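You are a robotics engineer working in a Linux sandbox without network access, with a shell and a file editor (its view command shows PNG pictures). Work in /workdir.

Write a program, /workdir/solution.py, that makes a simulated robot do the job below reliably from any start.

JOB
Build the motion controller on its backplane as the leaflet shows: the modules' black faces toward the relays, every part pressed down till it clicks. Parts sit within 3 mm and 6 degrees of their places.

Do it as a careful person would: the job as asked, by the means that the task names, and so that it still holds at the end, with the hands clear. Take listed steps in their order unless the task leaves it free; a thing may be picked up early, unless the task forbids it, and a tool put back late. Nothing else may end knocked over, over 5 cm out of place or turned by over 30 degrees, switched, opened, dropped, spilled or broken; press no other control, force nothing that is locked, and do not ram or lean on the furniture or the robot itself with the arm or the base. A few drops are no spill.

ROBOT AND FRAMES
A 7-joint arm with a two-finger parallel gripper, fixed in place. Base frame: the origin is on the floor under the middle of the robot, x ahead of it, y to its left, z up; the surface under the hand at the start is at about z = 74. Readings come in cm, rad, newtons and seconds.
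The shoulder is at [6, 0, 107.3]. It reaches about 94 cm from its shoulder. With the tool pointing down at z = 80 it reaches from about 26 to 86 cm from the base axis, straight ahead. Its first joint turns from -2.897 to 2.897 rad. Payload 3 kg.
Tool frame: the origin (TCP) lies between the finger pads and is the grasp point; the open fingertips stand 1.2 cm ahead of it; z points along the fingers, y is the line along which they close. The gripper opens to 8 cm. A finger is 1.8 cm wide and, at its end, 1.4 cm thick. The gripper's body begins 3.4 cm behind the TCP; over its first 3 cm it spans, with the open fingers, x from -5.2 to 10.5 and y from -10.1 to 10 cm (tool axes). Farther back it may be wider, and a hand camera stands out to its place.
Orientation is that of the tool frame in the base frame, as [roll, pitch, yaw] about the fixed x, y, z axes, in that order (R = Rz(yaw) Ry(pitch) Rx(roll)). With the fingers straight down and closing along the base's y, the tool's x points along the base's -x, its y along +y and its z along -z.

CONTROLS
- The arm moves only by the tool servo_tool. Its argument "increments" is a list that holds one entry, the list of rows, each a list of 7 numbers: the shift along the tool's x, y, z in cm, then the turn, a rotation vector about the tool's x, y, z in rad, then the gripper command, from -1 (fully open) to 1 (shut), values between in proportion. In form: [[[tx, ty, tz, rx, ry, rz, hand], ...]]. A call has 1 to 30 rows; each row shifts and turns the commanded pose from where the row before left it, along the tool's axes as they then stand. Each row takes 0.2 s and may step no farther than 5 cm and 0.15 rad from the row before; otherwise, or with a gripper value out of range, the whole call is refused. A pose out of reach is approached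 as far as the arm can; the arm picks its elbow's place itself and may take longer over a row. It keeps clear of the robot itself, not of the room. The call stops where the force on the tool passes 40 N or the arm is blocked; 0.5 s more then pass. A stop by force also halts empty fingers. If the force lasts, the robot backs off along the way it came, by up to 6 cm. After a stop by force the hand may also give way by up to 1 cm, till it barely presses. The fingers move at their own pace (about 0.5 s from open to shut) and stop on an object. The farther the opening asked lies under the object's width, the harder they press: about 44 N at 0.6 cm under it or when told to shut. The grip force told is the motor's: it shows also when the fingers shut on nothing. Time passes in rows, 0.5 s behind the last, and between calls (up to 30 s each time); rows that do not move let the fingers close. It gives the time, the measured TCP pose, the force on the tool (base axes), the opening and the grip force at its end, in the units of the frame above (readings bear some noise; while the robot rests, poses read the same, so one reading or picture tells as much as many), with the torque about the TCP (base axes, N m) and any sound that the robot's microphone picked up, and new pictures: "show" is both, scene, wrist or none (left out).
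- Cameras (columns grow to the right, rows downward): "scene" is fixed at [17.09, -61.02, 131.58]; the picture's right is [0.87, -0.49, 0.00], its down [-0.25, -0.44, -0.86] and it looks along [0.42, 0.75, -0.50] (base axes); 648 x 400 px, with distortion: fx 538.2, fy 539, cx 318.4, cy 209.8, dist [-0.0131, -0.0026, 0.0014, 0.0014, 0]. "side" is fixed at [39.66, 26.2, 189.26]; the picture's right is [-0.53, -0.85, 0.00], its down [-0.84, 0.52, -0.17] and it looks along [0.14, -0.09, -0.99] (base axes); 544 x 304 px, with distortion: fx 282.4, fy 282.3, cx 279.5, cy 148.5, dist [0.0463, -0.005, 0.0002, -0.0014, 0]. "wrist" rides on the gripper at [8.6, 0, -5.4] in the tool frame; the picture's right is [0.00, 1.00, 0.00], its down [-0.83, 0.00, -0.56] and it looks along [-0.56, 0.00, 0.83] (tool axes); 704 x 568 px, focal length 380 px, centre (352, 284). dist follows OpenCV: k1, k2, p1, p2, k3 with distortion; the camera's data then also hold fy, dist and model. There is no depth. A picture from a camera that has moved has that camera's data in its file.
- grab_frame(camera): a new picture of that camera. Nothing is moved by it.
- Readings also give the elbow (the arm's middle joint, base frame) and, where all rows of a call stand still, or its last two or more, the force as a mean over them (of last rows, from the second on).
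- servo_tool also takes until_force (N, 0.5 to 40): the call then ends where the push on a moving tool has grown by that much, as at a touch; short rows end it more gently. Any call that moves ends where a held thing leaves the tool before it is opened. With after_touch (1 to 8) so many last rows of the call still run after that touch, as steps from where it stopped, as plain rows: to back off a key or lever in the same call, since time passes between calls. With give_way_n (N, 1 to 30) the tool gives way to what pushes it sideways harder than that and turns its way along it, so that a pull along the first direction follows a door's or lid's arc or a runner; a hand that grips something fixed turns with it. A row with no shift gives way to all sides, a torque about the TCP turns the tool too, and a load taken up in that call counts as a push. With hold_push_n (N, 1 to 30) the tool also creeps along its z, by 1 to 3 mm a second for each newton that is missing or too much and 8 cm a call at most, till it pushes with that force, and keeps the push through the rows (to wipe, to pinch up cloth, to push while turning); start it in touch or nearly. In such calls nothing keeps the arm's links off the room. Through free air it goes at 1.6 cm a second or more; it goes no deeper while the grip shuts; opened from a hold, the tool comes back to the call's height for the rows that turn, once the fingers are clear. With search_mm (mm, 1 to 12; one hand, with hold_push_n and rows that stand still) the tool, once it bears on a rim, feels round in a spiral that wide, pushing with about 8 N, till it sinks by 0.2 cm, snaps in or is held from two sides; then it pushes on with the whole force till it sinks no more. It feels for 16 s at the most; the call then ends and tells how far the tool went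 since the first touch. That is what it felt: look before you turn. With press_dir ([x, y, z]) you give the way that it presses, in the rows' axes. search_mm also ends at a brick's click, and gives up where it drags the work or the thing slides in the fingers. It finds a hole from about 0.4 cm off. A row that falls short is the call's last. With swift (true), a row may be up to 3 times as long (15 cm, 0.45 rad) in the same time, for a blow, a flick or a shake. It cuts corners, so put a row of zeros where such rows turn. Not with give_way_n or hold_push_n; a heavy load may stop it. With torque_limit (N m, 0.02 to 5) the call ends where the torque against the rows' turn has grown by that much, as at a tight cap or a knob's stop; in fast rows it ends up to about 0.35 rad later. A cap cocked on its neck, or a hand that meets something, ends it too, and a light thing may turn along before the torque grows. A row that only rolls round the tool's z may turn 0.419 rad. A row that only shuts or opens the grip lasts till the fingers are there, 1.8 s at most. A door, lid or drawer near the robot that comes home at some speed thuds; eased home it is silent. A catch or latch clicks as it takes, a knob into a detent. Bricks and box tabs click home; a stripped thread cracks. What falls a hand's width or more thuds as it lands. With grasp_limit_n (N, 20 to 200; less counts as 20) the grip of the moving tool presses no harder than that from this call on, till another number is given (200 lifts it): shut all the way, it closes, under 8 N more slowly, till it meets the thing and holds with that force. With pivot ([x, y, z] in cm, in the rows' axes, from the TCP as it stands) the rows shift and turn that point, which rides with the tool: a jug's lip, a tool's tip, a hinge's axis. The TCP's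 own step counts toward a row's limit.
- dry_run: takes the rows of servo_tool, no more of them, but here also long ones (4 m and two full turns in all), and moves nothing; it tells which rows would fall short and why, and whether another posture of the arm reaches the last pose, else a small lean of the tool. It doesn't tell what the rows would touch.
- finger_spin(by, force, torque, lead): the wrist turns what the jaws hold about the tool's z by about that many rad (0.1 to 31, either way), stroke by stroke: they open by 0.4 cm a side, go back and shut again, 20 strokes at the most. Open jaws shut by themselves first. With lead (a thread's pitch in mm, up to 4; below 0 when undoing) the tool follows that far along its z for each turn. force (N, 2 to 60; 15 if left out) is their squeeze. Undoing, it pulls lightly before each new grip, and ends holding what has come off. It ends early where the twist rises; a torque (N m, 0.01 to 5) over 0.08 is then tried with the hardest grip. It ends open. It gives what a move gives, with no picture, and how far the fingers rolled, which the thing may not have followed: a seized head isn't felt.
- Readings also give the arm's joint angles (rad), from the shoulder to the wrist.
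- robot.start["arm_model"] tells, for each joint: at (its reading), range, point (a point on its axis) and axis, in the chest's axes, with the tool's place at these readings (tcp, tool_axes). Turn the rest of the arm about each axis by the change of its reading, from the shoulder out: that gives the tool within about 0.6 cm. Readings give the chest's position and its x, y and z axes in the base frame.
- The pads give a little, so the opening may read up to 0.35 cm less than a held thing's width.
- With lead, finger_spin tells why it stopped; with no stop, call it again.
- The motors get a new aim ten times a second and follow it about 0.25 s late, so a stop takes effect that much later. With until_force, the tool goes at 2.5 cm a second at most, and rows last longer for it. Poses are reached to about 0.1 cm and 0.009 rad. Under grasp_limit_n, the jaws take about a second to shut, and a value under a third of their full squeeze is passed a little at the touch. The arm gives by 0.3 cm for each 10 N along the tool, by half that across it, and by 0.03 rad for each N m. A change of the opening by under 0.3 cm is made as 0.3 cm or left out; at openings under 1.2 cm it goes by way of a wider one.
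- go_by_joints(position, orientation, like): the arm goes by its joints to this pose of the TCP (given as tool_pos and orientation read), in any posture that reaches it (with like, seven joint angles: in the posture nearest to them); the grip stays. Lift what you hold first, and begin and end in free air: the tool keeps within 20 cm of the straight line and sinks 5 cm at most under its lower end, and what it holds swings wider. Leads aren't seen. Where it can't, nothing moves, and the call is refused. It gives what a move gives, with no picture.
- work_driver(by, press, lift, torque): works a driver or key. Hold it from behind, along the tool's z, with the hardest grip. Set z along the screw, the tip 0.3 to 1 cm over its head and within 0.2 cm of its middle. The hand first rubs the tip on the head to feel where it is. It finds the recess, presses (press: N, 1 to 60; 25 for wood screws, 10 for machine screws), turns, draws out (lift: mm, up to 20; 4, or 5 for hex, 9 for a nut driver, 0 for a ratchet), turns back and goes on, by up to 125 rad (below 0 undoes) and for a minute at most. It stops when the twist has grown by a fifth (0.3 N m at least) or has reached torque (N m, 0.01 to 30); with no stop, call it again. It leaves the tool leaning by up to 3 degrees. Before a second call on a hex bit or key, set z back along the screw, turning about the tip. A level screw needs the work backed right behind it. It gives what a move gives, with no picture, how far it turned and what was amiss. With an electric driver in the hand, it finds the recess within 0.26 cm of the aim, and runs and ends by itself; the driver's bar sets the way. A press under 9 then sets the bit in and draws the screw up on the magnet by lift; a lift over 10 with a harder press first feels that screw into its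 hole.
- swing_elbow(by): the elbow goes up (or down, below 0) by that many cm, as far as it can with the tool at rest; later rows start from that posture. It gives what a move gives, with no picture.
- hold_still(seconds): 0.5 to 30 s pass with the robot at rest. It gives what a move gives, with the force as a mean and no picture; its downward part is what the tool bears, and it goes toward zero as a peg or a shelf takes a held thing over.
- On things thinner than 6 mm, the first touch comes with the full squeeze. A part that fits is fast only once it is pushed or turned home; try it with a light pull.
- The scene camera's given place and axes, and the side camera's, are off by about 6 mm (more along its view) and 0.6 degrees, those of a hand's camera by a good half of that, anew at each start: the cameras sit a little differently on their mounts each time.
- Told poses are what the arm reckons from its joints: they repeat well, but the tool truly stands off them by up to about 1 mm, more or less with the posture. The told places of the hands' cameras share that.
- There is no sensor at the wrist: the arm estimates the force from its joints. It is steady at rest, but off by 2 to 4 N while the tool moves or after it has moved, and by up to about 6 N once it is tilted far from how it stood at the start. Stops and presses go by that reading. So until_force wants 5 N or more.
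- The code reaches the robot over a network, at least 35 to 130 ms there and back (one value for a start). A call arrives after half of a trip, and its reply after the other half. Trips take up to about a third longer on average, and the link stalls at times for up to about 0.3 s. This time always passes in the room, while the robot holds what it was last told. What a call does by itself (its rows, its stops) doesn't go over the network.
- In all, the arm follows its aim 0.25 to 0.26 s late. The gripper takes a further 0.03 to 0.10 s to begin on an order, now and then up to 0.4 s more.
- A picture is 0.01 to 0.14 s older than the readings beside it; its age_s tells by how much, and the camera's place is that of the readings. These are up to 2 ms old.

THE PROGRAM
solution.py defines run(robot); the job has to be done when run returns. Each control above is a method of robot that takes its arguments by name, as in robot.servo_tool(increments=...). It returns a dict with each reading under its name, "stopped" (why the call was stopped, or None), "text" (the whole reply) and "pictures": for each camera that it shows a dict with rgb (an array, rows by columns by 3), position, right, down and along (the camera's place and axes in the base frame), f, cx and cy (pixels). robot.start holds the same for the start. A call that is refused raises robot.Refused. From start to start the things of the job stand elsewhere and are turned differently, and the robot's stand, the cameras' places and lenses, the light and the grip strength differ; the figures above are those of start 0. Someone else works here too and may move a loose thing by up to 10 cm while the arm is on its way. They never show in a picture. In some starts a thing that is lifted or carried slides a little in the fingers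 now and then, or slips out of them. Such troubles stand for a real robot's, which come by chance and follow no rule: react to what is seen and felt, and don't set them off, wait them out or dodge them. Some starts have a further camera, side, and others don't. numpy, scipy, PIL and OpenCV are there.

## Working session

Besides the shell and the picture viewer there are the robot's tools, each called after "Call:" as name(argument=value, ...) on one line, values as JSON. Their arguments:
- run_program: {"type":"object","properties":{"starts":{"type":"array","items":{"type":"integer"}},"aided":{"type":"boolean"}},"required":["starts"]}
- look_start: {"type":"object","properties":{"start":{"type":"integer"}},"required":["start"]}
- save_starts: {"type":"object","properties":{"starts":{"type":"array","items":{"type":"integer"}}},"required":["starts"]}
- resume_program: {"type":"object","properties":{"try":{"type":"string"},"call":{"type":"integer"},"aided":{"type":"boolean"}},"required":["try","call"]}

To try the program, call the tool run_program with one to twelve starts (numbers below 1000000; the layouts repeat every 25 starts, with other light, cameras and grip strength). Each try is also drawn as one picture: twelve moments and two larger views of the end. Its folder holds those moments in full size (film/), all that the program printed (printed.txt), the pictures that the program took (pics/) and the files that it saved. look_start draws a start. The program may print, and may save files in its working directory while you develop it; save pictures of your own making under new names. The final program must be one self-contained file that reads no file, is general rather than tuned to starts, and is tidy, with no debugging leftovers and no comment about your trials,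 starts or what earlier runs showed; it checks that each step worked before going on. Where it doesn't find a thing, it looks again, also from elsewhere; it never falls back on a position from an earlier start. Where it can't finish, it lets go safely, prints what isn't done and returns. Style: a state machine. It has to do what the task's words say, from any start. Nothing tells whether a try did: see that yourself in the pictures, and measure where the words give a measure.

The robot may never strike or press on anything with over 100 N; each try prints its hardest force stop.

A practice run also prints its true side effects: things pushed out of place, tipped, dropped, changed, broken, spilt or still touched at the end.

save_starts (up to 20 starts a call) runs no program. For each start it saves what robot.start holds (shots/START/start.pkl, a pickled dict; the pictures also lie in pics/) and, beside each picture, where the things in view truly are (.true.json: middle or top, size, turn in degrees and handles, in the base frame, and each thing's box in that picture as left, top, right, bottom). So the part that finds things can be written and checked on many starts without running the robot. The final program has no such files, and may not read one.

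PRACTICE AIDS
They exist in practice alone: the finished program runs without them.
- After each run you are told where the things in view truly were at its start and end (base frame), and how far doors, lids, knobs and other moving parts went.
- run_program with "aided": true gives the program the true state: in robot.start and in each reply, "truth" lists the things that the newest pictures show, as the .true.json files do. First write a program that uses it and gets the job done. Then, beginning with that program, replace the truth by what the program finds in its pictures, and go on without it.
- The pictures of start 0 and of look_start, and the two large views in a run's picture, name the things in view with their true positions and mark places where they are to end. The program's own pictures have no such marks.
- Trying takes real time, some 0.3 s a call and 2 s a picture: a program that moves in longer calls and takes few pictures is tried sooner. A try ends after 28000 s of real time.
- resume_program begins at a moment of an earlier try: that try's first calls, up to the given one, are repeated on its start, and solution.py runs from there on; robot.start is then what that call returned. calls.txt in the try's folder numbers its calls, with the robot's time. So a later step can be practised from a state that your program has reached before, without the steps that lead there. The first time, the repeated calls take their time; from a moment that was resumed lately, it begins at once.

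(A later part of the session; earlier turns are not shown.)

Call:
run_program(starts=[100,101,102,103,104,105,106,107,108,109,110,111])

```text
start 100: the program did not end by itself; ended at 623 s after 289 calls; force stops 0; side effects: none; picture: runs/017_start100/film.png
truly, at the start (base frame, cm): supply module middle [75.8, 12.0, 75.9], turned -67.0 degrees; processor module middle [74.7, 27.9, 76.2], turned 178.0 degrees; input module middle [56.0, 63.3, 75.2], turned 141.0 degrees; output module middle [58.7, -12.4, 75.2], turned -130.0 degrees; safety module middle [77.3, -10.7, 75.2], turned -124.0 degrees; axis module middle [49.0, -5.8, 75.5], turned -107.0 degrees; terminal block middle [61.1, 51.3, 74.7], turned -95.0 degrees; memory block middle [82.5, 43.3, 74.7], turned -25.0 degrees; terminal block middle [58.1, 35.9, 74.7], turned -172.0 degrees; terminal block middle [72.5, -23.9, 74.7], turned -102.0 degrees; terminal block middle [47.8, -16.3, 74.7], turned 62.0 degrees; terminal block middle [46.2, 6.9, 74.7], turned -174.0 degrees; plug-in relay middle [46.7, 34.9, 75.1], turned 42.0 degrees; plug-in relay middle [38.7, 18.9, 75.1], turned -19.0 degrees; plug-in relay middle [66.1, 36.8, 75.1], turned 50.0 degrees; fuse carrier middle [44.9, 28.1, 74.7], turned 139.0 degrees
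truly, at the end (base frame, cm): supply module middle [63.7, 26.8, 78.2], turned -90.0 degrees; processor module middle [63.7, 21.7, 78.2], turned -90.0 degrees; input module middle [63.7, 17.3, 78.2], turned -90.0 degrees; output module middle [63.7, 13.9, 78.2], turned -90.0 degrees; safety module middle [63.7, 10.5, 78.2], turned -90.0 degrees; axis module middle [63.7, 6.8, 78.2], turned -89.0 degrees; terminal block middle [61.1, 51.3, 74.7], turned -95.0 degrees; memory block middle [82.5, 43.3, 74.7], turned -25.0 degrees; terminal block middle [58.1, 35.9, 74.7], turned -172.0 degrees; terminal block middle [72.5, -23.9, 74.7], turned -102.0 degrees; terminal block middle [47.8, -16.3, 74.7], turned 62.0 degrees; terminal block middle [46.2, 6.9, 74.7], turned -174.0 degrees; plug-in relay middle [46.7, 34.9, 75.1], turned 42.0 degrees; plug-in relay middle [38.7, 18.9, 75.1], turned -19.0 degrees; plug-in relay middle [66.1, 36.8, 75.1], turned 50.0 degrees; fuse carrier middle [44.9, 28.1, 74.7], turned 139.0 degrees

start 101: the program ran to its end; ended at 1652 s after 790 calls; force stops 0; side effects: none; picture: runs/017_start101/film.png
truly, at the start (base frame, cm): supply module middle [36.5, -7.1, 75.9], turned 27.0 degrees; processor module middle [66.6, -3.1, 76.2], turned -154.0 degrees; input module middle [73.7, 12.1, 75.2], turned -92.0 degrees; output module middle [56.0, -45.2, 75.2], turned -174.0 degrees; safety module middle [71.6, -21.6, 75.2], turned 101.0 degrees; axis module middle [72.6, -58.5, 75.5], turned 46.0 degrees; terminal block middle [50.6, 21.8, 74.7], turned 66.0 degrees; memory block middle [58.1, 9.6, 74.7], turned -30.0 degrees; terminal block middle [58.3, 16.3, 74.7], turned -15.0 degrees; terminal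 block middle [30.9, -29.4, 74.7], turned 163.0 degrees; terminal block middle [41.5, -24.2, 74.7], turned -67.0 degrees; terminal block middle [55.1, -55.0, 74.7], turned -45.0 degrees; plug-in relay middle [44.7, 13.8, 75.1], turned -13.0 degrees; plug-in relay middle [49.0, -3.4, 75.1], turned -92.0 degrees; plug-in relay middle [57.8, -1.7, 75.1], turned 35.0 degrees; fuse carrier middle [65.6, -47.8, 74.7], turned -53.0 degrees
truly, at the end (base frame, cm): supply module middle [58.7, -13.2, 78.2], turned -90.0 degrees; processor module middle [58.7, -18.3, 78.2], turned -90.0 degrees; input module middle [58.7, -22.7, 78.2], turned -90.0 degrees; output module middle [58.7, -26.1, 78.2], turned -90.0 degrees; safety module middle [58.7, -29.5, 78.2], turned -90.0 degrees; axis module middle [58.7, -33.2, 78.2], turned -90.0 degrees; terminal block middle [58.7, -13.2, 82.0], turned -90.0 degrees; memory block middle [58.7, -18.3, 82.0], turned -90.0 degrees; terminal block middle [58.7, -22.7, 82.0], turned -90.0 degrees; terminal block middle [58.7, -26.1, 82.0], turned -89.0 degrees; terminal block middle [58.7, -29.5, 82.0], turned 90.0 degrees; terminal block middle [58.7, -33.2, 82.0], turned -90.0 degrees; plug-in relay middle [50.7, -17.6, 77.0], turned 89.0 degrees; plug-in relay middle [50.6, -22.2, 77.0], turned -90.0 degrees; plug-in relay middle [50.7, -13.0, 77.0], turned -90.0 degrees; fuse carrier middle [50.7, -32.8, 76.4], turned -89.0 degrees
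All parts are in their seats.

start 102: the program ran to its end; ended at 1826 s after 814 calls; force stops 1, the hardest at 40 N; side effects: none; picture: runs/017_start102/film.png
truly, at the start (base frame, cm): supply module middle [70.4, 0.8, 75.9], turned 165.0 degrees; processor module middle [49.9, 42.4, 76.2], turned 81.0 degrees; input module middle [56.2, 52.4, 75.2], turned 41.0 degrees; output module middle [62.8, -14.1, 75.2], turned -13.0 degrees; safety module middle [34.3, 8.6, 75.2], turned 153.0 degrees; axis module middle [35.3, -4.6, 75.5], turned -151.0 degrees; terminal block middle [72.0, 18.9, 74.7], turned -167.0 degrees; memory block middle [63.8, 51.6, 74.7], turned -39.0 degrees; terminal block middle [43.1, 13.8, 74.7], turned -158.0 degrees; terminal block middle [44.3, 22.7, 74.7], turned 151.0 degrees; terminal block middle [58.2, -5.9, 74.7], turned 36.0 degrees; terminal block middle [37.0, -19.3, 74.7], turned 126.0 degrees; plug-in relay middle [31.5, 24.5, 75.1], turned 162.0 degrees; plug-in relay middle [67.1, 29.5, 75.1], turned -97.0 degrees; plug-in relay middle [59.0, 31.9, 75.1], turned -164.0 degrees; fuse carrier middle [43.7, -3.7, 74.7], turned 161.0 degrees
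truly, at the end (base frame, cm): supply module middle [58.7, 21.8, 78.2], turned -90.0 degrees; processor module middle [58.7, 16.7, 78.2], turned -90.0 degrees; input module middle [58.7, 12.3, 78.2], turned -90.0 degrees; output module middle [58.7, 8.9, 78.2], turned -91.0 degrees; safety module middle [58.7, 5.5, 78.2], turned -90.0 degrees; axis module middle [58.7, 1.8, 78.2], turned -90.0 degrees; terminal block middle [58.7, 21.8, 82.0], turned -90.0 degrees; memory block middle [58.7, 16.7, 82.0], turned -90.0 degrees; terminal block middle [58.7, 12.3, 82.0], turned 90.0 degrees; terminal block middle [58.7, 8.9, 82.0], turned 89.0 degrees; terminal block middle [58.7, 5.5, 82.0], turned -90.0 degrees; terminal block middle [58.7, 1.8, 82.0], turned -90.0 degrees; plug-in relay middle [50.7, 22.0, 77.0], turned -90.0 degrees; plug-in relay middle [50.7, 12.8, 77.0], turned -89.0 degrees; plug-in relay middle [50.7, 17.4, 77.0], turned -90.0 degrees; fuse carrier middle [50.7, 6.8, 76.4], turned -90.0 degrees
All parts are in their seats.

start 103: the program ran to its end; ended at 2003 s after 889 calls; force stops 0; side effects: none; picture: runs/017_start103/film.png
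truly, at the start (base frame, cm): supply module middle [67.8, 41.0, 75.9], turned -80.0 degrees; processor module middle [48.9, 47.0, 76.2], turned 90.0 degrees; input module middle [28.3, 31.4, 75.2], turned 28.0 degrees; output module middle [68.7, -15.6, 75.2], turned -172.0 degrees; safety module middle [34.6, 8.0, 75.2], turned 175.0 degrees; axis module middle [48.9, -13.1, 75.5], turned 174.0 degrees; terminal block middle [38.8, 18.2, 74.7], turned -5.0 degrees; memory block middle [66.3, 22.0, 74.7], turned -86.0 degrees; terminal block middle [42.5, 51.6, 74.7], turned 171.0 degrees; terminal block middle [74.3, -2.8, 74.7], turned -17.0 degrees; terminal block middle [64.1, 2.6, 74.7], turned -100.0 degrees; terminal block middle [61.2, -6.2, 74.7], turned -53.0 degrees; plug-in relay middle [37.7, 39.0, 75.1], turned -41.0 degrees; plug-in relay middle [40.5, 65.5, 75.1], turned -126.0 degrees; plug-in relay middle [59.4, 53.8, 75.1], turned 23.0 degrees; fuse carrier middle [81.5, 3.2, 74.7], turned -171.0 degrees
truly, at the end (base frame, cm): supply module middle [58.7, 31.8, 78.2], turned -90.0 degrees; processor module middle [58.7, 26.7, 78.2], turned -90.0 degrees; input module middle [58.7, 22.3, 78.2], turned -90.0 degrees; output module middle [58.7, 18.9, 78.2], turned -90.0 degrees; safety module middle [58.7, 15.5, 78.2], turned -90.0 degrees; axis module middle [58.7, 11.8, 78.2], turned -90.0 degrees; terminal block middle [58.7, 31.8, 82.0], turned -90.0 degrees; memory block middle [58.7, 26.7, 82.0], turned -90.0 degrees; terminal block middle [58.7, 22.3, 82.0], turned -89.0 degrees; terminal block middle [58.7, 18.9, 82.0], turned 90.0 degrees; terminal block middle [58.7, 15.5, 82.0], turned -90.0 degrees; terminal block middle [58.7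, 11.8, 82.0], turned -90.0 degrees; plug-in relay middle [50.7, 32.0, 77.0], turned 90.0 degrees; plug-in relay middle [50.7, 22.8, 77.0], turned -90.0 degrees; plug-in relay middle [50.7, 27.3, 77.0], turned -89.0 degrees; fuse carrier middle [50.7, 16.8, 76.4], turned 90.0 degrees
All parts are in their seats.

start 104: the program ran to its end; ended at 2070 s after 937 calls; force stops 0; side effects: none; picture: runs/017_start104/film.png
truly, at the start (base frame, cm): supply module middle [38.1, 72.6, 75.9], turned 173.0 degrees; processor module middle [61.3, 59.9, 76.2], turned -141.0 degrees; input module middle [72.7, 58.3, 75.2], turned -2.0 degrees; output module middle [69.6, 19.9, 75.2], turned 78.0 degrees; safety module middle [65.5, 3.3, 75.2], turned 17.0 degrees; axis module middle [55.6, -3.2, 75.5], turned 26.0 degrees; terminal block middle [43.3, 34.1, 74.7], turned -96.0 degrees; memory block middle [38.8, 61.8, 74.7], turned 24.0 degrees; terminal block middle [50.3, 68.3, 74.7], turned 103.0 degrees; terminal block middle [54.7, 6.1, 74.7], turned -100.0 degrees; terminal block middle [47.1, 8.0, 74.7], turned 111.0 degrees; terminal block middle [40.8, 24.0, 74.7], turned -137.0 degrees; plug-in relay middle [38.1, 40.2, 75.1], turned -171.0 degrees; plug-in relay middle [70.2, 40.8, 75.1], turned 65.0 degrees; plug-in relay middle [38.9, 52.8, 75.1], turned -61.0 degrees; fuse carrier middle [63.7, 12.3, 74.7], turned 159.0 degrees
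truly, at the end (base frame, cm): supply module middle [58.7, 41.8, 78.2], turned -90.0 degrees; processor module middle [58.7, 36.7, 78.2], turned -90.0 degrees; input module middle [58.7, 32.3, 78.2], turned -90.0 degrees; output module middle [58.7, 28.9, 78.2], turned -90.0 degrees; safety module middle [58.7, 25.5, 78.2], turned -90.0 degrees; axis module middle [58.7, 21.8, 78.2], turned -89.0 degrees; terminal block middle [58.7, 41.8, 82.0], turned -90.0 degrees; memory block middle [58.7, 36.7, 82.0], turned -90.0 degrees; terminal block middle [58.7, 32.3, 82.0], turned -89.0 degrees; terminal block middle [58.7, 28.9, 82.0], turned -90.0 degrees; terminal block middle [58.7, 25.5, 82.0], turned -90.0 degrees; terminal block middle [58.7, 21.8, 82.0], turned -89.0 degrees; plug-in relay middle [50.7, 32.8, 77.0], turned 90.0 degrees; plug-in relay middle [50.7, 42.0, 77.0], turned -90.0 degrees; plug-in relay middle [50.7, 37.3, 77.0], turned 89.0 degrees; fuse carrier middle [50.7, 26.8, 76.4], turned -90.0 degrees
All parts are in their seats.

start 105: the program ran to its end; ended at 1770 s after 816 calls; force stops 0; side effects: none; picture: runs/017_start105/film.png
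truly, at the start (base frame, cm): supply module middle [66.7, 35.6, 75.9], turned -162.0 degrees; processor module middle [27.2, 11.7, 76.2], turned -37.0 degrees; input module middle [42.9, 16.2, 75.2], turned 50.0 degrees; output module middle [44.2, -30.1, 75.2], turned -110.0 degrees; safety module middle [70.7, -23.7, 75.2], turned 18.0 degrees; axis module middle [59.2, -38.1, 75.5], turned 47.0 degrees; terminal block middle [48.4, 32.8, 74.7], turned -177.0 degrees; memory block middle [68.5, -5.4, 74.7], turned -4.0 degrees; terminal block middle [50.4, 15.3, 74.7], turned 170.0 degrees; terminal block middle [57.9, -47.4, 74.7], turned 8.0 degrees; terminal block middle [75.5, -36.4, 74.7], turned 177.0 degrees; terminal block middle [46.0, -10.1, 74.8], turned 164.0 degrees; plug-in relay middle [35.8, -13.9, 75.1], turned 12.0 degrees; plug-in relay middle [66.6, 16.8, 75.1], turned -108.0 degrees; plug-in relay middle [58.2, 21.5, 75.1], turned 52.0 degrees; fuse carrier middle [42.7, -2.2, 74.7], turned 166.0 degrees
truly, at the end (base frame, cm): supply module middle [58.7, 1.8, 78.2], turned -90.0 degrees; processor module middle [58.7, -3.3, 78.2], turned -90.0 degrees; input module middle [58.7, -7.7, 78.2], turned -90.0 degrees; output module middle [58.7, -11.1, 78.2], turned -90.0 degrees; safety module middle [58.7, -14.5, 78.2], turned -90.0 degrees; axis module middle [58.7, -18.2, 78.2], turned -90.0 degrees; terminal block middle [58.7, 1.8, 82.0], turned -90.0 degrees; memory block middle [58.7, -3.3, 82.0], turned -89.0 degrees; terminal block middle [58.7, -7.7, 82.0], turned -90.0 degrees; terminal block middle [58.7, -11.1, 82.0], turned -91.0 degrees; terminal block middle [58.7, -14.5, 82.0], turned -90.0 degrees; terminal block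 middle [58.7, -18.2, 82.0], turned -90.0 degrees; plug-in relay middle [50.6, -2.6, 77.0], turned -91.0 degrees; plug-in relay middle [50.8, -7.2, 77.0], turned 89.0 degrees; plug-in relay middle [50.7, 2.0, 77.0], turned -90.0 degrees; fuse carrier middle [50.7, -13.2, 76.4], turned -90.0 degrees
All parts are in their seats.

start 106: the program ran to its end; ended at 1667 s after 762 calls; force stops 0; side effects: none; picture: runs/017_start106/film.png
truly, at the start (base frame, cm): supply module middle [1.6, 64.8, 75.9], turned 110.0 degrees; processor module middle [31.9, 73.7, 76.2], turned 31.0 degrees; input module middle [-10.7, 52.9, 75.2], turned -43.0 degrees; output module middle [39.5, 46.1, 75.2], turned 168.0 degrees; safety module middle [67.0, 48.8, 75.2], turned 42.0 degrees; axis module middle [55.0, 38.5, 75.5], turned 79.0 degrees; terminal block middle [6.5, 44.2, 74.7], turned -126.0 degrees; memory block middle [-13.1, 60.2, 74.7], turned -97.0 degrees; terminal block middle [0.3, 47.6, 74.7], turned 151.0 degrees; terminal block middle [37.4, 32.0, 74.7], turned 113.0 degrees; terminal block middle [44.8, 39.6, 74.7], turned 89.0 degrees; terminal block middle [48.5, 75.6, 74.7], turned -134.0 degrees; plug-in relay middle [4.9, 55.2, 75.1], turned 147.0 degrees; plug-in relay middle [30.0, 40.4, 75.1], turned -116.0 degrees; plug-in relay middle [27.2, 47.8, 75.1], turned 125.0 degrees; fuse carrier middle [18.2, 42.0, 74.7], turned 178.0 degrees
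truly, at the end (base frame, cm): supply module middle [18.2, 63.7, 78.2], turned 0.0 degrees; processor module middle [23.3, 63.7, 78.2], turned 0.0 degrees; input module middle [27.7, 63.7, 78.2], turned 0.0 degrees; output module middle [31.1, 63.7, 78.2], turned 0.0 degrees; safety module middle [34.5, 63.7, 78.2], turned 0.0 degrees; axis module middle [38.2, 63.7, 78.2], turned 0.0 degrees; terminal block middle [18.2, 63.7, 82.0], turned 0.0 degrees; memory block middle [23.3, 63.7, 82.0], turned 0.0 degrees; terminal block middle [27.7, 63.7, 82.0], turned -179.0 degrees; terminal block middle [31.1, 63.7, 82.0], turned 0.0 degrees; terminal block middle [34.5, 63.7, 82.0], turned 0.0 degrees; terminal block middle [38.2, 63.7, 82.0], turned 0.0 degrees; plug-in relay middle [18.0, 55.7, 77.0], turned 1.0 degrees; plug-in relay middle [27.2, 55.6, 77.0], turned 0.0 degrees; plug-in relay middle [22.6, 55.6, 77.0], turned 0.0 degrees; fuse carrier middle [33.2, 55.7, 76.3], turned 0.0 degrees
All parts are in their seats.

start 107: the program did not end by itself; ended at 984 s after 467 calls; force stops 0; side effects: none; picture: runs/017_start107/film.png
truly, at the start (base frame, cm): supply module middle [43.9, -4.5, 75.9], turned 18.0 degrees; processor module middle [78.6, 6.0, 76.2], turned 136.0 degrees; input module middle [79.5, 17.9, 75.2], turned -127.0 degrees; output module middle [44.5, -39.6, 75.2], turned -82.0 degrees; safety module middle [55.8, -41.8, 75.2], turned 115.0 degrees; axis module middle [65.0, -45.0, 75.5], turned -80.0 degrees; terminal block middle [49.2, 7.4, 74.7], turned -36.0 degrees; memory block middle [41.7, -20.3, 74.7], turned -10.0 degrees; terminal block middle [75.3, -6.4, 74.7], turned -11.0 degrees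; terminal block middle [74.8, -44.8, 74.7], turned 172.0 degrees; terminal block middle [71.0, -29.1, 74.7], turned 79.0 degrees; terminal block middle [74.5, -19.5, 74.7], turned 28.0 degrees; plug-in relay middle [42.3, 13.7, 75.1], turned -145.0 degrees; plug-in relay middle [55.0, 3.4, 75.1], turned -64.0 degrees; plug-in relay middle [66.9, 8.0, 75.1], turned -59.0 degrees; fuse carrier middle [72.9, -36.7, 74.7], turned -153.0 degrees
truly, at the end (base frame, cm): supply module middle [63.7, -13.2, 78.2], turned -90.0 degrees; processor module middle [63.7, -18.3, 78.2], turned -90.0 degrees; input module middle [63.7, -22.7, 78.2], turned -90.0 degrees; output module middle [63.7, -26.1, 78.2], turned -90.0 degrees; safety module middle [63.7, -29.5, 78.2], turned -90.0 degrees; axis module middle [63.7, -33.2, 78.2], turned -90.0 degrees; terminal block middle [63.7, -13.2, 82.0], turned -90.0 degrees; memory block middle [63.7, -18.3, 82.0], turned 90.0 degrees; terminal block middle [63.7, -22.7, 82.0], turned -91.0 degrees; terminal block middle [74.8, -44.8, 74.7], turned 172.0 degrees; terminal block middle [71.0, -29.1, 74.7], turned 79.0 degrees; terminal block middle [74.5, -19.5, 74.7], turned 28.0 degrees; plug-in relay middle [42.3, 13.7, 75.1], turned -145.0 degrees; plug-in relay middle [55.0, 3.4, 75.1], turned -64.0 degrees; plug-in relay middle [66.9, 8.0, 75.1], turned -59.0 degrees; fuse carrier middle [72.9, -36.7, 74.7], turned -153.0 degrees

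start 108: the program ran to its end; ended at 1709 s after 804 calls; force stops 0; side effects: none; picture: runs/017_start108/film.png
truly, at the start (base frame, cm): supply module middle [34.9, -19.1, 75.9], turned 170.0 degrees; processor module middle [68.7, -18.6, 76.2], turned 76.0 degrees; input module middle [70.7, 12.7, 75.2], turned 143.0 degrees; output module middle [62.5, -43.7, 75.2], turned 83.0 degrees; safety module middle [55.9, -57.8, 75.2], turned -102.0 degrees; axis module middle [46.9, -44.3, 75.5], turned -6.0 degrees; terminal block middle [69.9, -8.6, 74.7], turned 104.0 degrees; memory block middle [53.4, 0.3, 74.7], turned 104.0 degrees; terminal block middle [48.4, 14.6, 74.7], turned -67.0 degrees; terminal block middle [44.3, -51.3, 74.7], turned 121.0 degrees; terminal block middle [70.8, -26.4, 74.7], turned 160.0 degrees; terminal block middle [71.8, -35.9, 74.7], turned -128.0 degrees; plug-in relay middle [57.4, 10.3, 75.1], turned -147.0 degrees; plug-in relay middle [32.5, 11.6, 75.1], turned -117.0 degrees; plug-in relay middle [73.2, -2.9, 75.1], turned 71.0 degrees; fuse carrier middle [67.9, -60.2, 74.7], turned -19.0 degrees
truly, at the end (base frame, cm): supply module middle [58.7, -13.2, 78.2], turned -90.0 degrees; processor module middle [58.7, -18.3, 78.2], turned -90.0 degrees; input module middle [58.7, -22.7, 78.2], turned -90.0 degrees; output module middle [58.7, -26.1, 78.2], turned -90.0 degrees; safety module middle [58.7, -29.5, 78.2], turned -90.0 degrees; axis module middle [58.7, -33.2, 78.2], turned -90.0 degrees; terminal block middle [58.7, -13.2, 82.0], turned -90.0 degrees; memory block middle [58.7, -18.3, 82.0], turned -90.0 degrees; terminal block middle [58.7, -22.7, 82.0], turned -90.0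 degrees; terminal block middle [58.7, -26.1, 82.0], turned -90.0 degrees; terminal block middle [58.7, -29.5, 82.0], turned -90.0 degrees; terminal block middle [58.7, -33.2, 82.0], turned -90.0 degrees; plug-in relay middle [50.7, -17.6, 77.0], turned -89.0 degrees; plug-in relay middle [50.7, -22.2, 77.0], turned -91.0 degrees; plug-in relay middle [50.7, -13.0, 77.0], turned -90.0 degrees; fuse carrier middle [50.7, -28.2, 76.4], turned -89.0 degrees
All parts are in their seats.

start 109: the program ran to its end; ended at 1282 s after 530 calls; force stops 0; side effects: none; picture: runs/017_start109/film.png
truly, at the start (base frame, cm): supply module middle [69.8, -33.2, 75.9], turned 165.0 degrees; processor module middle [68.4, -15.0, 76.2], turned 119.0 degrees; input module middle [51.8, 16.6, 75.2], turned -170.0 degrees; output module middle [33.9, -44.5, 75.2], turned 173.0 degrees; safety module middle [43.2, -14.4, 75.2], turned 78.0 degrees; axis module middle [53.0, -57.9, 75.5], turned -129.0 degrees; terminal block middle [67.9, 27.3, 74.7], turned 178.0 degrees; memory block middle [35.5, 12.0, 74.7], turned -95.0 degrees; terminal block middle [37.7, 0.3, 74.7], turned -39.0 degrees; terminal block middle [73.9, -40.8, 74.7], turned -25.0 degrees; terminal block middle [41.4, -39.4, 74.7], turned -52.0 degrees; terminal block middle [69.1, -54.9, 74.7], turned 153.0 degrees; plug-in relay middle [59.6, 4.4, 75.1], turned 77.0 degrees; plug-in relay middle [33.5, -15.5, 75.1], turned 180.0 degrees; plug-in relay middle [65.1, 14.0, 75.1], turned -126.0 degrees; fuse carrier middle [57.0, -40.4, 74.7], turned 48.0 degrees
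truly, at the end (base frame, cm): supply module middle [58.7, -8.2, 78.2], turned -90.0 degrees; processor module middle [58.7, -13.3, 78.2], turned -90.0 degrees; input module middle [58.7, -17.7, 78.2], turned -90.0 degrees; output module middle [58.7, -21.1, 78.2], turned -90.0 degrees; safety module middle [58.7, -24.5, 78.2], turned -91.0 degrees; axis module middle [58.7, -28.2, 78.2], turned -90.0 degrees; terminal block middle [58.7, -8.2, 82.0], turned 90.0 degrees; memory block middle [58.7, -13.3, 82.0], turned -90.0 degrees; terminal block middle [58.7, -17.7, 82.0], turned -90.0 degrees; terminal block middle [58.7, -21.1, 82.0], turned -89.0 degrees; terminal block middle [58.7, -24.5, 82.0], turned -90.0 degrees; terminal block middle [69.1, -54.9, 74.7], turned 153.0 degrees; plug-in relay middle [59.6, 4.4, 75.1], turned 77.0 degrees; plug-in relay middle [33.5, -15.5, 75.1], turned 180.0 degrees; plug-in relay middle [65.1, 14.0, 75.1], turned -126.0 degrees; fuse carrier middle [57.0, -40.4, 74.7], turned 48.0 degrees
Not done, since the green terminal block did not go in. Still to be put in: green terminal block, relay, relay, relay, fuse carrier, fuse carrier

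start 110: the program ran to its end; ended at 1954 s after 885 calls; force stops 0; side effects: none; picture: runs/017_start110/film.png
truly, at the start (base frame, cm): supply module middle [65.4, -12.2, 75.9], turned -76.0 degrees; processor module middle [59.3, 3.1, 76.2], turned 90.0 degrees; input module middle [68.9, -3.0, 75.2], turned -3.0 degrees; output module middle [36.7, -66.0, 75.2], turned 86.0 degrees; safety module middle [40.0, -32.4, 75.2], turned 60.0 degrees; axis module middle [62.6, -64.8, 75.5], turned -108.0 degrees; terminal block middle [42.9, -8.5, 74.7], turned -24.0 degrees; memory block middle [70.6, -26.7, 74.7], turned 98.0 degrees; terminal block middle [50.9, -9.9, 74.7], turned -166.0 degrees; terminal block middle [69.7, -31.5, 74.7], turned -102.0 degrees; terminal block middle [51.2, -60.1, 74.7], turned -116.0 degrees; terminal block middle [68.6, -46.8, 74.7], turned -166.0 degrees; plug-in relay middle [33.9, -10.2, 75.1], turned 19.0 degrees; plug-in relay middle [52.1, 9.7, 75.1], turned -49.0 degrees; plug-in relay middle [40.0, -19.9, 75.1], turned -159.0 degrees; fuse carrier middle [54.6, -71.2, 74.7], turned 156.0 degrees
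truly, at the end (base frame, cm): supply module middle [58.7, -23.2, 78.2], turned -90.0 degrees; processor module middle [58.7, -28.3, 78.2], turned -90.0 degrees; input module middle [58.7, -32.7, 78.2], turned -91.0 degrees; output module middle [58.7, -36.1, 78.2], turned -90.0 degrees; safety module middle [58.7, -39.5, 78.2], turned -90.0 degrees; axis module middle [58.7, -43.2, 78.2], turned -90.0 degrees; terminal block middle [58.7, -23.2, 82.0], turned -91.0 degrees; memory block middle [58.7, -28.3, 82.0], turned -90.0 degrees; terminal block middle [58.7, -32.7, 82.0], turned -91.0 degrees; terminal block middle [58.7, -36.1, 82.0], turned -90.0 degrees; terminal block middle [58.7, -39.5, 82.0], turned 90.0 degrees; terminal block middle [58.7, -43.2, 82.0], turned -90.0 degrees; plug-in relay middle [50.7, -27.6, 77.0], turned -90.0 degrees; plug-in relay middle [50.7, -23.0, 77.0], turned 90.0 degrees; plug-in relay middle [50.7, -32.2, 77.0], turned -89.0 degrees; fuse carrier middle [50.7, -42.8, 76.4], turned -90.0 degrees
All parts are in their seats.

start 111: the program ran to its end; ended at 1959 s after 897 calls; force stops 0; side effects: none; picture: runs/017_start111/film.png
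truly, at the start (base frame, cm): supply module middle [38.8, 20.0, 75.9], turned -133.0 degrees; processor module middle [77.4, 35.9, 76.2], turned -29.0 degrees; input module middle [55.9, 52.0, 75.2], turned -141.0 degrees; output module middle [45.4, -20.7, 75.2], turned 101.0 degrees; safety module middle [51.8, -10.8, 75.2], turned 108.0 degrees; axis module middle [57.5, -19.4, 75.5], turned -7.0 degrees; terminal block middle [67.0, -5.0, 74.7], turned -175.0 degrees; memory block middle [67.8, 29.0, 74.7], turned -157.0 degrees; terminal block middle [64.7, 57.7, 74.7], turned 45.0 degrees; terminal block middle [58.9, -8.2, 74.7], turned -152.0 degrees; terminal block middle [68.4, 12.8, 74.7], turned 172.0 degrees; terminal block middle [40.3, 7.6, 74.7], turned 37.0 degrees; plug-in relay middle [50.0, 41.7, 75.1], turned -174.0 degrees; plug-in relay middle [65.1, 37.1, 75.1], turned -79.0 degrees; plug-in relay middle [67.0, 21.8, 75.1], turned -118.0 degrees; fuse carrier middle [42.7, -11.4, 74.7], turned -124.0 degrees
truly, at the end (base frame, cm): supply module middle [58.7, 21.8, 78.2], turned -90.0 degrees; processor module middle [58.7, 16.7, 78.2], turned -90.0 degrees; input module middle [58.7, 12.3, 78.2], turned -90.0 degrees; output module middle [58.7, 8.9, 78.2], turned -90.0 degrees; safety module middle [58.7, 5.5, 78.2], turned -90.0 degrees; axis module middle [58.7, 1.8, 78.2], turned -90.0 degrees; terminal block middle [58.7, 21.8, 82.0], turned 90.0 degrees; memory block middle [58.7, 16.7, 82.0], turned -90.0 degrees; terminal block middle [58.7, 12.3, 82.0], turned 90.0 degrees; terminal block middle [58.7, 8.9, 82.0], turned -89.0 degrees; terminal block middle [58.7, 5.5, 82.0], turned 90.0 degrees; terminal block middle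 [58.7, 1.8, 82.0], turned 90.0 degrees; plug-in relay middle [50.7, 17.4, 77.0], turned -89.0 degrees; plug-in relay middle [50.7, 12.8, 77.0], turned -90.0 degrees; plug-in relay middle [50.7, 22.0, 77.1], turned -90.0 degrees; fuse carrier middle [50.7, 6.8, 76.4], turned -90.0 degrees
All parts are in their seats.
```

```bash
cd /workdir; for s in 100 107 109; do echo == $s; ls runs/017_start$s; cat runs/017_start$s/printed.txt | tail -30; tail -5 runs/017_start$s/calls.txt | cut -c1-300; done
```

```text
== 100
calls.txt
film
film.png
pics
printed.txt
solution.py
285 614.2 s grab_frame
286 618.5 s servo_tool
287 618.5 s grab_frame
288 622.8 s servo_tool
289 622.9 s grab_frame
== 107
calls.txt
film
film.png
pics
printed.txt
solution.py
463 976.2 s grab_frame
464 979.8 s servo_tool
465 979.9 s grab_frame
466 984.1 s servo_tool
467 984.2 s grab_frame
== 109
calls.txt
film
film.png
pics
printed.txt
solution.py
Not done, since the green terminal block did not go in. Still to be put in: green terminal block, relay, relay, relay, fuse carrier, fuse carrier
526 1250.9 s servo_tool
527 1260.7 s servo_tool
528 1269.8 s servo_tool
529 1278.9 s servo_tool
530 1281.5 s servo_tool
```

```bash
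cd /workdir && tail -14 runs/017_start100/calls.txt; tail -14 runs/017_start107/calls.txt; ls -la runs/017_start100 runs/017_start100/pics | tail -20; free -m; cat /sys/fs/cgroup/memory.max 2>/dev/null; cat /sys/fs/cgroup/memory.events 2>/dev/null; cat /sys/fs/cgroup/memory.peak 2>/dev/null; dmesg 2>/dev/null | tail -5; nproc; df -h /workdir | tail -1
```

```text
276 587.4 s grab_frame
277 591.3 s servo_tool
278 591.4 s grab_frame
279 598.2 s servo_tool
280 600.4 s servo_tool
281 600.5 s grab_frame
282 605.1 s servo_tool
283 605.2 s grab_frame
284 614.2 s servo_tool
285 614.2 s grab_frame
286 618.5 s servo_tool
287 618.5 s grab_frame
288 622.8 s servo_tool
289 622.9 s grab_frame
454 952.3 s grab_frame
455 956.4 s servo_tool
456 956.5 s grab_frame
457 960.0 s servo_tool
458 960.1 s grab_frame
459 966.8 s servo_tool
460 968.2 s servo_tool
461 968.2 s grab_frame
462 976.1 s servo_tool
463 976.2 s grab_frame
464 979.8 s servo_tool
465 979.9 s grab_frame
466 984.1 s servo_tool
467 984.2 s grab_frame
-rw-r--r-- 1 agent agent    198 Jan  1  1970 289_wrist.json
-rw-r--r-- 1 agent agent 586635 Jan  1  1970 289_wrist.png
-rw-r--r-- 1 agent agent    193 Jan  1  1970 301_wrist.json
-rw-r--r-- 1 agent agent 611270 Jan  1  1970 301_wrist.png
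-rw-r--r-- 1 agent agent    194 Jan  1  1970 316_wrist.json
-rw-r--r-- 1 agent agent 619705 Jan  1  1970 316_wrist.png
-rw-r--r-- 1 agent agent    195 Jan  1  1970 318_wrist.json
-rw-r--r-- 1 agent agent 646153 Jan  1  1970 318_wrist.png
-rw-r--r-- 1 agent agent    197 Jan  1  1970 320_wrist.json
-rw-r--r-- 1 agent agent 654399 Jan  1  1970 320_wrist.png
-rw-r--r-- 1 agent agent    197 Jan  1  1970 324_wrist.json
-rw-r--r-- 1 agent agent 607858 Jan  1  1970 324_wrist.png
-rw-r--r-- 1 agent agent    195 Jan  1  1970 326_wrist.json
-rw-r--r-- 1 agent agent 669637 Jan  1  1970 326_wrist.png
-rw-r--r-- 1 agent agent    195 Jan  1  1970 328_wrist.json
-rw-r--r-- 1 agent agent 602911 Jan  1  1970 328_wrist.png
-rw-r--r-- 1 agent agent    193 Jan  1  1970 330_wrist.json
-rw-r--r-- 1 agent agent 587053 Jan  1  1970 330_wrist.png
-rw-r--r-- 1 agent agent    196 Jan  1  1970 332_wrist.json
-rw-r--r-- 1 agent agent 594078 Jan  1  1970 332_wrist.png
               total        used        free      shared  buff/cache   available
Mem:            3984         360        3529          13         321        3624
Swap:              0           0           0
2
/dev/vda        252G  5.9G   76G   8% /
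```

```bash
cd /workdir && sed -n 1,340p src/c_vision.py
```

```text
# ---------------------------------------------------------------------------- seeing

HUES = {BLUE: 130, PURPLE: 52, RED: -7, ORANGE: -57, YELLOW: -81, GREEN: -145}


def tints(rgb):
    """Red and blue against green, and brightness, all as logarithms."""
    logs = np.log(cv2.GaussianBlur(rgb.astype(np.float32), (0, 0), 0.8) + 6)
    return logs[..., 0] - logs[..., 1], logs[..., 2] - logs[..., 1], logs.max(2)


def table_tint(rgb):
    """The tints of the table's blue-green top, or None if the picture shows too little of it."""
    red, blue, light = tints(rgb)
    top = (red < -0.12) & (red > -0.7) & (np.abs(blue) < 0.2)
    return [float(np.median(c[top])) for c in (red, blue, light)] if top.mean() > 0.03 else None


def colour_labels(rgb, tint):
    red, blue, light = tints(rgb)
    red, blue = red - tint[0], blue - tint[1]
    table = (red < 0.12) & (red > -0.2) & (np.abs(blue) < 0.11)
    small = [cv2.GaussianBlur(cv2.resize(c.astype(np.float32), None, fx=0.125, fy=0.125,
                                         interpolation=cv2.INTER_AREA), (0, 0), 3)
             for c in (table * light, table)]
    light = light - cv2.resize((small[0] + 1e-3 * tint[2]) / (small[1] + 1e-3), rgb.shape[1::-1])
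    red = red - 0.25
    hue, strength = np.arctan2(blue, red), np.hypot(red, blue)
    nearest = np.argmax([np.cos(hue - angle * DEG) for angle in HUES.values()], axis=0)
    labels = np.array(list(HUES), np.uint8)[nearest]
    pale = strength < 0.27
    labels[pale] = np.where(light > 0.22, WHITE, GREY)[pale]
    labels[(pale & (light < -0.6)) | ((strength < 0.45) & (light < -0.9))] = BLACK
    labels[table & (light > -0.9)] = TABLE
    return labels


def told_camera(picture):
    axes = np.array([picture["right"], picture["down"], picture["along"]]).T
    return pose(Rotation.from_matrix(axes).as_matrix(), picture["position"])


class View:
    """A picture, with the pose of its camera and what is in the way of it."""

    def __init__(self, picture, frame, tint=None, tool=None, fingers=Boxes()):
        self.frame, self.tool, self.fingers = frame, tool, fingers
        self.focal = np.array([picture["f"], picture.get("fy", picture["f"])])
        self.centre = np.array([picture["cx"], picture["cy"]]) - 0.5
        rgb = np.asarray(picture["rgb"])
        if "dist" in picture:
            lens = np.array([[self.focal[0], 0, self.centre[0]], [0, self.focal[1], self.centre[1]],
                             [0, 0, 1]])
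            rgb = cv2.undistort(rgb, lens, np.array(picture["dist"], float))
        self.rgb, self.size = rgb, np.array(rgb.shape[1::-1])
        self.tint = tint or table_tint(rgb) or [-0.25, 0.0, 4.8]
        self.tones = cv2.GaussianBlur(np.sqrt(rgb.astype(np.float32) / 255), (0, 0), 0.7)
        self.labels = colour_labels(rgb, self.tint)
        self.labels[self.cover(fingers)] = UNSEEN

    @property
    def eye(self):
        return self.frame[:3, 3]

    def pixels(self, local):
        """Where points, given in the camera's frame, show."""
        depth = local[..., 2:]
        return np.where(depth > 0.5, local[..., :2] / np.maximum(depth, 0.5) * self.focal + self.centre, -1e4)

    def project(self, points):
        return self.pixels((points - self.eye) @ self.frame[:3, :3])

    def rays(self, pixels):
        flat = (pixels - self.centre) / self.focal
        return np.column_stack([flat, np.ones(len(flat))]) @ self.frame[:3, :3].T

    def inside(self, pixels, border=0):
        return ((pixels >= border) & (pixels <= self.size - 1 - border)).all(-1)

    def labels_at(self, pixels):
        u, v = np.moveaxis(np.clip(np.rint(pixels), 0, self.size - 1).astype(int), -1, 0)
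        return np.where(self.inside(pixels), self.labels[v, u], UNSEEN)

    def tones_at(self, pixels):
        return cv2.remap(self.tones, pixels.astype(np.float32), None, cv2.INTER_CUBIC)

    def cover(self, boxes):
        """The pixels that the boxes cover."""
        mask = np.zeros(self.size[::-1], np.uint8)
        for corners in (boxes.corners() - self.eye) @ self.frame[:3, :3]:
            ahead, behind = corners[corners[:, 2] > 1], corners[corners[:, 2] <= 1]
            cuts = [a + (b - a) * (a[2] - 1) / (a[2] - b[2]) for a in ahead for b in behind]
            if len(ahead):
                points = np.rint(self.pixels(np.array([*ahead, *cuts]))).astype(np.int32)
                cv2.fillConvexPoly(mask, cv2.convexHull(points), 1)
        return mask > 0

    def nearest_edges(self, points, ways, reach):
        """For edge points in the camera's frame: the picture's edge across each, if there is one."""
        at = self.pixels(points)
        along = self.pixels(points + 0.05 * ways) - at
        along /= np.linalg.norm(along, axis=1, keepdims=True) + 1e-9
        normals = along[:, ::-1] * [-1, 1]
        steps = np.arange(-reach - 1, reach + 1.01, 0.5)
        line = at[:, None] + normals[:, None] * steps[:, None]
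        profile = sum(self.tones_at(line + side * along[:, None]) for side in (-1.5, 0, 1.5)) / 3
        slope, steps = np.linalg.norm(profile[:, 2:] - profile[:, :-2], axis=2), steps[1:-1]
        peaks = (slope[:, 1:-1] >= slope[:, :-2]) & (slope[:, 1:-1] >= slope[:, 2:]) & (slope[:, 1:-1] > 0.01)
        merit = peaks * np.minimum(slope[:, 1:-1], 0.015 * reach + 0.02) * np.exp(-(steps[1:-1] / reach) ** 2)
        best = merit.argmax(1) + 1
        a, b, c = (slope[np.arange(len(best)), best + i] for i in (-1, 0, 1))
        offsets = steps[best] + 0.25 * (a - c) / np.minimum(a - 2 * b + c, -1e-6)
        return at + normals * offsets[:, None], normals, peaks.any(1)


def nudged(change):
    return pose(spin(change[3:]), change[:3])


def fit_edges(edges, solid, views, poses_of, spread, reaches, around=Boxes()):
    """Adjusts numbers till a thing's edges lie on the edges in the pictures.

    poses_of(numbers) gives the thing's pose in each view's camera frame, and spread says how
    far each number may be off.  Returns the numbers and the share of the edges that was found.
    """
    numbers, spread = np.zeros(len(spread)), np.array(spread, float)
    share = 0.0
    for reach in reaches:
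        sights, expected, found = [], 0, 0
        for index, (view, local) in enumerate(zip(views, poses_of(numbers))):
            points = moved(local, edges.points)
            shown = (view.inside(view.pixels(points), 6) & ~solid.hide(edges.points, inverse(local)[:3, 3])
                     & ~(around + view.fingers).hide(moved(view.frame, points), view.eye))
            if shown.any():
                goals, normals, ok = view.nearest_edges(points[shown], edges.ways[shown] @ local[:3, :3].T, reach)
                sights.append((index, edges.points[shown][ok], goals[ok], normals[ok]))
                expected += shown.sum()
                found += ok.sum()
        if found < 12:
            return numbers, 0.0

        def misses(trial):
            poses = poses_of(trial)
            return np.concatenate([((views[i].pixels(moved(poses[i], points)) - goals) * normals).sum(1)
                                   for i, points, goals, normals in sights])

        miss = misses(numbers)
        slope = np.array([(misses(numbers + step) - miss) / 1e-4 for step in 1e-4 * np.eye(len(spread))])
        for width in (reach / 2, reach / 3, reach / 4):
            weighted = slope / (1 + (miss / width) ** 2)
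            step = -np.linalg.solve(weighted @ slope.T + np.diag(spread ** -2), weighted @ miss + numbers / spread ** 2)
            numbers, miss = numbers + step, miss + step @ slope
        share = float((np.abs(miss) < 1.2).sum() / expected)
    return numbers, share


def fit_pose(edges, solid, views, frame, about, spread, reaches, around=Boxes()):
    """Fits a pose by shifts along, and turns about, the axes of the frame `about`."""
    cameras = [inverse(view.frame) @ about for view in views]
    rest = inverse(about) @ frame
    change, share = fit_edges(edges, solid, views, lambda c: [camera @ nudged(c) @ rest for camera in cameras],
                              np.maximum(spread, 1e-6), reaches, around)
    return about @ nudged(change) @ rest, share


# ---------------------------------------------------------------------------- finding the fixtures

def plate_pattern(x, y):
    """What the backplane and the table round it look like from above, as weights per label."""
    plate = (np.abs(x) < 14.2) & (np.abs(y) < 8.0)
    rim = ~plate & (np.abs(x) < 17.5) & (np.abs(y) < 11.3)
    rails = (np.abs(x) < 13) & ((np.abs(y - BAY_Y) < 3.5) | (np.abs(y - SOCKET_Y) < 2.0))
    contacts = np.any([(np.abs(x - at) < width / 2 - 0.5) & (np.abs(y - BAY_Y) < 1.8)
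                       for *_, width, at in BAYS], axis=0)
    return {(TABLE,): 1.5 * rim - plate, (BLACK,): 1.0 * (rails & ~contacts) - rim,
            (GREY, WHITE): 0.7 * plate - 0.5 * rails - 0.5 * rim,
            (YELLOW, ORANGE): 4.0 * contacts - 0.5 * (plate & ~contacts)}


def plate_guesses(views, floor, middle, span, cell):
    """Poses near `middle` at which the views match the backplane's pattern, the best first."""
    steps = np.arange(-span - 21, span + 21, cell)
    ground = np.stack([*np.meshgrid(middle[0] + steps, middle[1] + steps, indexing="ij"),
                       np.full((len(steps),) * 2, floor + RAIL_TOP)], -1)
    seen = np.array([view.labels_at(view.project(ground)) for view in views])
    shown = np.maximum((seen != UNSEEN).sum(0), 1)
    near = np.arange(-round(20 / cell), round(20 / cell) + 1) * cell
    x, y = np.meshgrid(near, near, indexing="ij")
    maps = {kinds: (np.isin(seen, kinds).sum(0) / shown).astype(np.float32) for kinds in plate_pattern(x, y)}
    guesses = []
    for yaw in np.arange(0, 360, 5) * DEG:
        pattern = plate_pattern(x * math.cos(yaw) + y * math.sin(yaw), y * math.cos(yaw) - x * math.sin(yaw))
        match = sum(cv2.matchTemplate(maps[kinds], weights.astype(np.float32), cv2.TM_CCORR)
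                    for kinds, weights in pattern.items())
        i, j = np.array(np.unravel_index(match.argmax(), match.shape)) + len(near) // 2
        guesses.append((match.max() * cell ** 2, pose(spin(Z * yaw), [*ground[i, j, :2], floor])))
    return sorted(guesses, key=lambda guess: -guess[0])


def fit_plate(view, guess):
    return fit_pose(PLATE_EDGES, PLATE_RELIEF, [view], guess, guess, [2, 2, 1, 0, 0, 0.1],
                    [12, 9, 6, 6, 4, 3, 2])


def calibrate(views, plate, mount):
    """Fits the backplane's pose and the camera's place on the hand, taking in the nearer views last."""
    views = sorted(views, key=lambda view: -np.linalg.norm(view.eye - plate[:3, 3]))
    share = 0.0
    for count in (*range(min(5, len(views)), len(views) + 1, 2), len(views)):
        def poses_of(change):
            return [inverse(view.tool @ mount @ nudged(change[6:])) @ plate @ nudged(change[:6])
                    for view in views[:count]]

        change, share = fit_edges(PLATE_EDGES, PLATE_RELIEF, views[:count], poses_of,
                                  [1, 1, 1, 1e-6, 1e-6, 0.05] + [0.2] * 3 + [0.007] * 3, [12, 8, 5, 3, 2])
        plate, mount = plate @ nudged(change[:6]), mount @ nudged(change[6:])
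    return plate, mount, share


def find_leaflet(views, plate):
    """The pose of the leaflet behind the backplane: paper above its foot, table before it."""
    across, up = np.linspace(-20.5, 20.5, 15), spin(X * -LEAFLET_LEAN) @ Z
    paper = np.array([x * X + h * up for x in across for h in (0.6, 2.0, 5.0)])
    table = np.vstack([patch(across, [-0.7, -2.0], 0), patch([-24, -22.2, 22.2, 24], [0.5, 1.5, 2.5], 0)])
    best, merit = np.array([0.0, 22.0, 0.0]), 0.0
    for scale, count in ((1.5, 9), (0.5, 4)):
        steps = np.arange(-count, count + 1) * scale
        trials = best + patch(steps, steps, steps * 1.5 * DEG)
        frames = plate @ np.array([pose(spin(Z * yaw), [x, y, 0]) for x, y, yaw in trials])
        scores, counts = 0.0, 1.0
        for points, sign in ((paper, -1), (table, 1)):
            points = points @ frames[:, :3, :3].transpose(0, 2, 1) + frames[:, None, :3, 3]
            for view in views:
                labels = view.labels_at(view.project(points))
                scores += sign * (2 * (labels == TABLE).sum(1) - (labels != UNSEEN).sum(1))
                counts += (labels != UNSEEN).sum(1)
        scores = scores / (counts + 30)
        best, merit = trials[scores.argmax()], scores.max()
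    return plate @ pose(spin(Z * best[2]), [*best[:2], 0]), merit


# ---------------------------------------------------------------------------- finding the parts

def label_gains(marked):
    """How much a pixel of the second label speaks for a surface of the first."""
    gains = np.zeros((SHEEN + 1, UNSEEN + 1), np.float32)
    colours = np.arange(BLACK, UNSEEN)
    gains[np.ix_(colours, colours)] = -0.1
    gains[colours, TABLE] = -1.0
    gains[colours, BLACK] = 0.6 if marked else -0.2
    gains[colours, GREY] = 0.15
    gains[colours, colours] = 1.0
    for surface, pixel, gain in ((WHITE, GREY, 0.85), (GREY, WHITE, 0.8), (GREY, BLACK, 0.7), (GREY, TABLE, -0.6),
                                 (BLACK, GREY, 0.25), (YELLOW, ORANGE, 0.6), (ORANGE, YELLOW, 0.4),
                                 (ORANGE, RED, 0.5), (RED, ORANGE, 0.4)):
        gains[surface, pixel] = gain
    gains[METAL, [TABLE, GREY, WHITE]] = -0.7, 1.0, 1.0
    gains[GLARE, [TABLE, BLACK, GREY]] = -1.0, 1.0, 0.9
    gains[SHEEN, [TABLE, BLACK, GREY]] = -0.2, 1.0, 0.5
    return gains


GAINS = {marked: label_gains(marked) for marked in (False, True)}
HALF_TURNS = [np.eye(4)] + [turned(axis, math.pi) for axis in (X, Y, Z)]


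def own_labels(shape):
    """The labels by which a shape is first noticed."""
    return (WHITE, GREY, BLACK) if shape.colour in (WHITE, GREY, BLACK) else (shape.colour,)


def surfaces(shape, frames, eye, rays):
    """The look of what each ray meets with the shape in each frame, and its distance: [frame, ray].

    Upright faces mirror the table if they are of metal, and a little if they are black;
    black ones glare where they face the camera.
    """
    rot = frames[:, :3, :3].astype(np.float32)
    start = (eye - frames[:, :3, 3]).astype(np.float32)[:, None] @ rot
    pace = 1 / ((rays / np.linalg.norm(rays, axis=1, keepdims=True)).astype(np.float32) @ rot + 1e-9)
    looks = np.full(pace.shape[:2], TABLE)
    depth = np.full(pace.shape[:2], np.inf, np.float32)
    for middle, half, colour in zip(shape.boxes.middle, shape.boxes.half, shape.colours):
        if colour == UNSEEN:
            continue
        mid, wide = (middle.astype(np.float32) - start) * pace, half.astype(np.float32) * np.abs(pace)
        a, b = mid - wide, mid + wide
        enter = np.maximum(np.maximum(a[..., 0], a[..., 1]), a[..., 2])
        met = (np.minimum(np.minimum(b[..., 0], b[..., 1]), b[..., 2]) > enter) & (enter < depth)
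        frame, ray = np.nonzero(met)
        look, depth[met] = np.full(len(ray), colour), enter[met]
        if colour in (METAL, BLACK):
            face = a[met].argmax(1)
            look[np.abs(rot[frame, 2, face]) < 0.7] = TABLE if colour == METAL else SHEEN
            look[(colour == BLACK) & (np.abs(pace[frame, ray, face]) < 1.04)] = GLARE
        looks[met] = look
    return looks, depth


class Window:
    """The pixels of a view round a place, against which poses of a shape are compared."""

    def __init__(self, view, shape, middle, masked):
        self.view, self.shape, self.middle = view, shape, middle
        radius = 0.62 * np.linalg.norm(shape.size) + 0.3
        around = view.project(middle + radius * np.vstack([view.frame[:3, :2].T, -view.frame[:3, :2].T]))
        pixels = patch(*np.linspace(around.min(0), around.max(0), 36).T, 0)[:, :2]
        self.rays, self.labels = view.rays(pixels), view.labels_at(pixels)
        u, v = np.clip(np.rint(pixels), 0, view.size - 1).astype(int).T
        self.labels[masked[v, u]] = UNSEEN
        own = np.isin(self.labels, [*own_labels(shape), *shape.colours, BLACK]) & (self.labels != UNSEEN)
        _, pieces = cv2.connectedComponents(own.reshape(36, 36).astype(np.uint8))
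        self.own = own & np.isin(pieces, pieces[14:22, 14:22]).ravel()

    def centred(self, frames):
        """The frames, slid over the table till the shape's outline is centred on its pixels."""
        met = (surfaces(self.shape, frames, self.view.eye, self.rays)[0] != TABLE) & (self.labels != UNSEEN)
        ground = self.rays * (self.middle[2] - self.view.eye[2]) / np.minimum(self.rays[:, 2:], -0.05)
        frames = frames.copy()
        if self.own.any():
            frames[:, :3, 3] += (ground[self.own].mean(0) - met @ ground / np.maximum(met.sum(1), 1)[:, None]) * [1, 1, 0]
        return frames

    def compare(self, frames):
        """For each frame: how well it agrees (1 at best), and how much of the shape is in sight."""
        colours = surfaces(self.shape, frames, self.view.eye, self.rays)[0]
        met, seen = colours != TABLE, self.labels != UNSEEN
        area = (met & seen).sum(1)
        gain = GAINS[bool(self.shape.marks)][colours, self.labels].sum(1)
        return gain / (area + (~met & self.own).sum(1) + 8), area / np.maximum(met.sum(1), 1)


def slid(frame, middle, changes):
    """Copies of a pose, shifted along the table and turned about its middle by (x, y, yaw)."""
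    out = np.tile(np.eye(4), (len(changes), 1, 1))
    out[:, :3, :3] = Rotation.from_rotvec(changes[:, 2:] * Z).as_matrix()
    centre = moved(frame, middle)
    out[:, :3, 3] = centre + changes * [1, 1, 0] - out[:, :3, :3] @ centre
```

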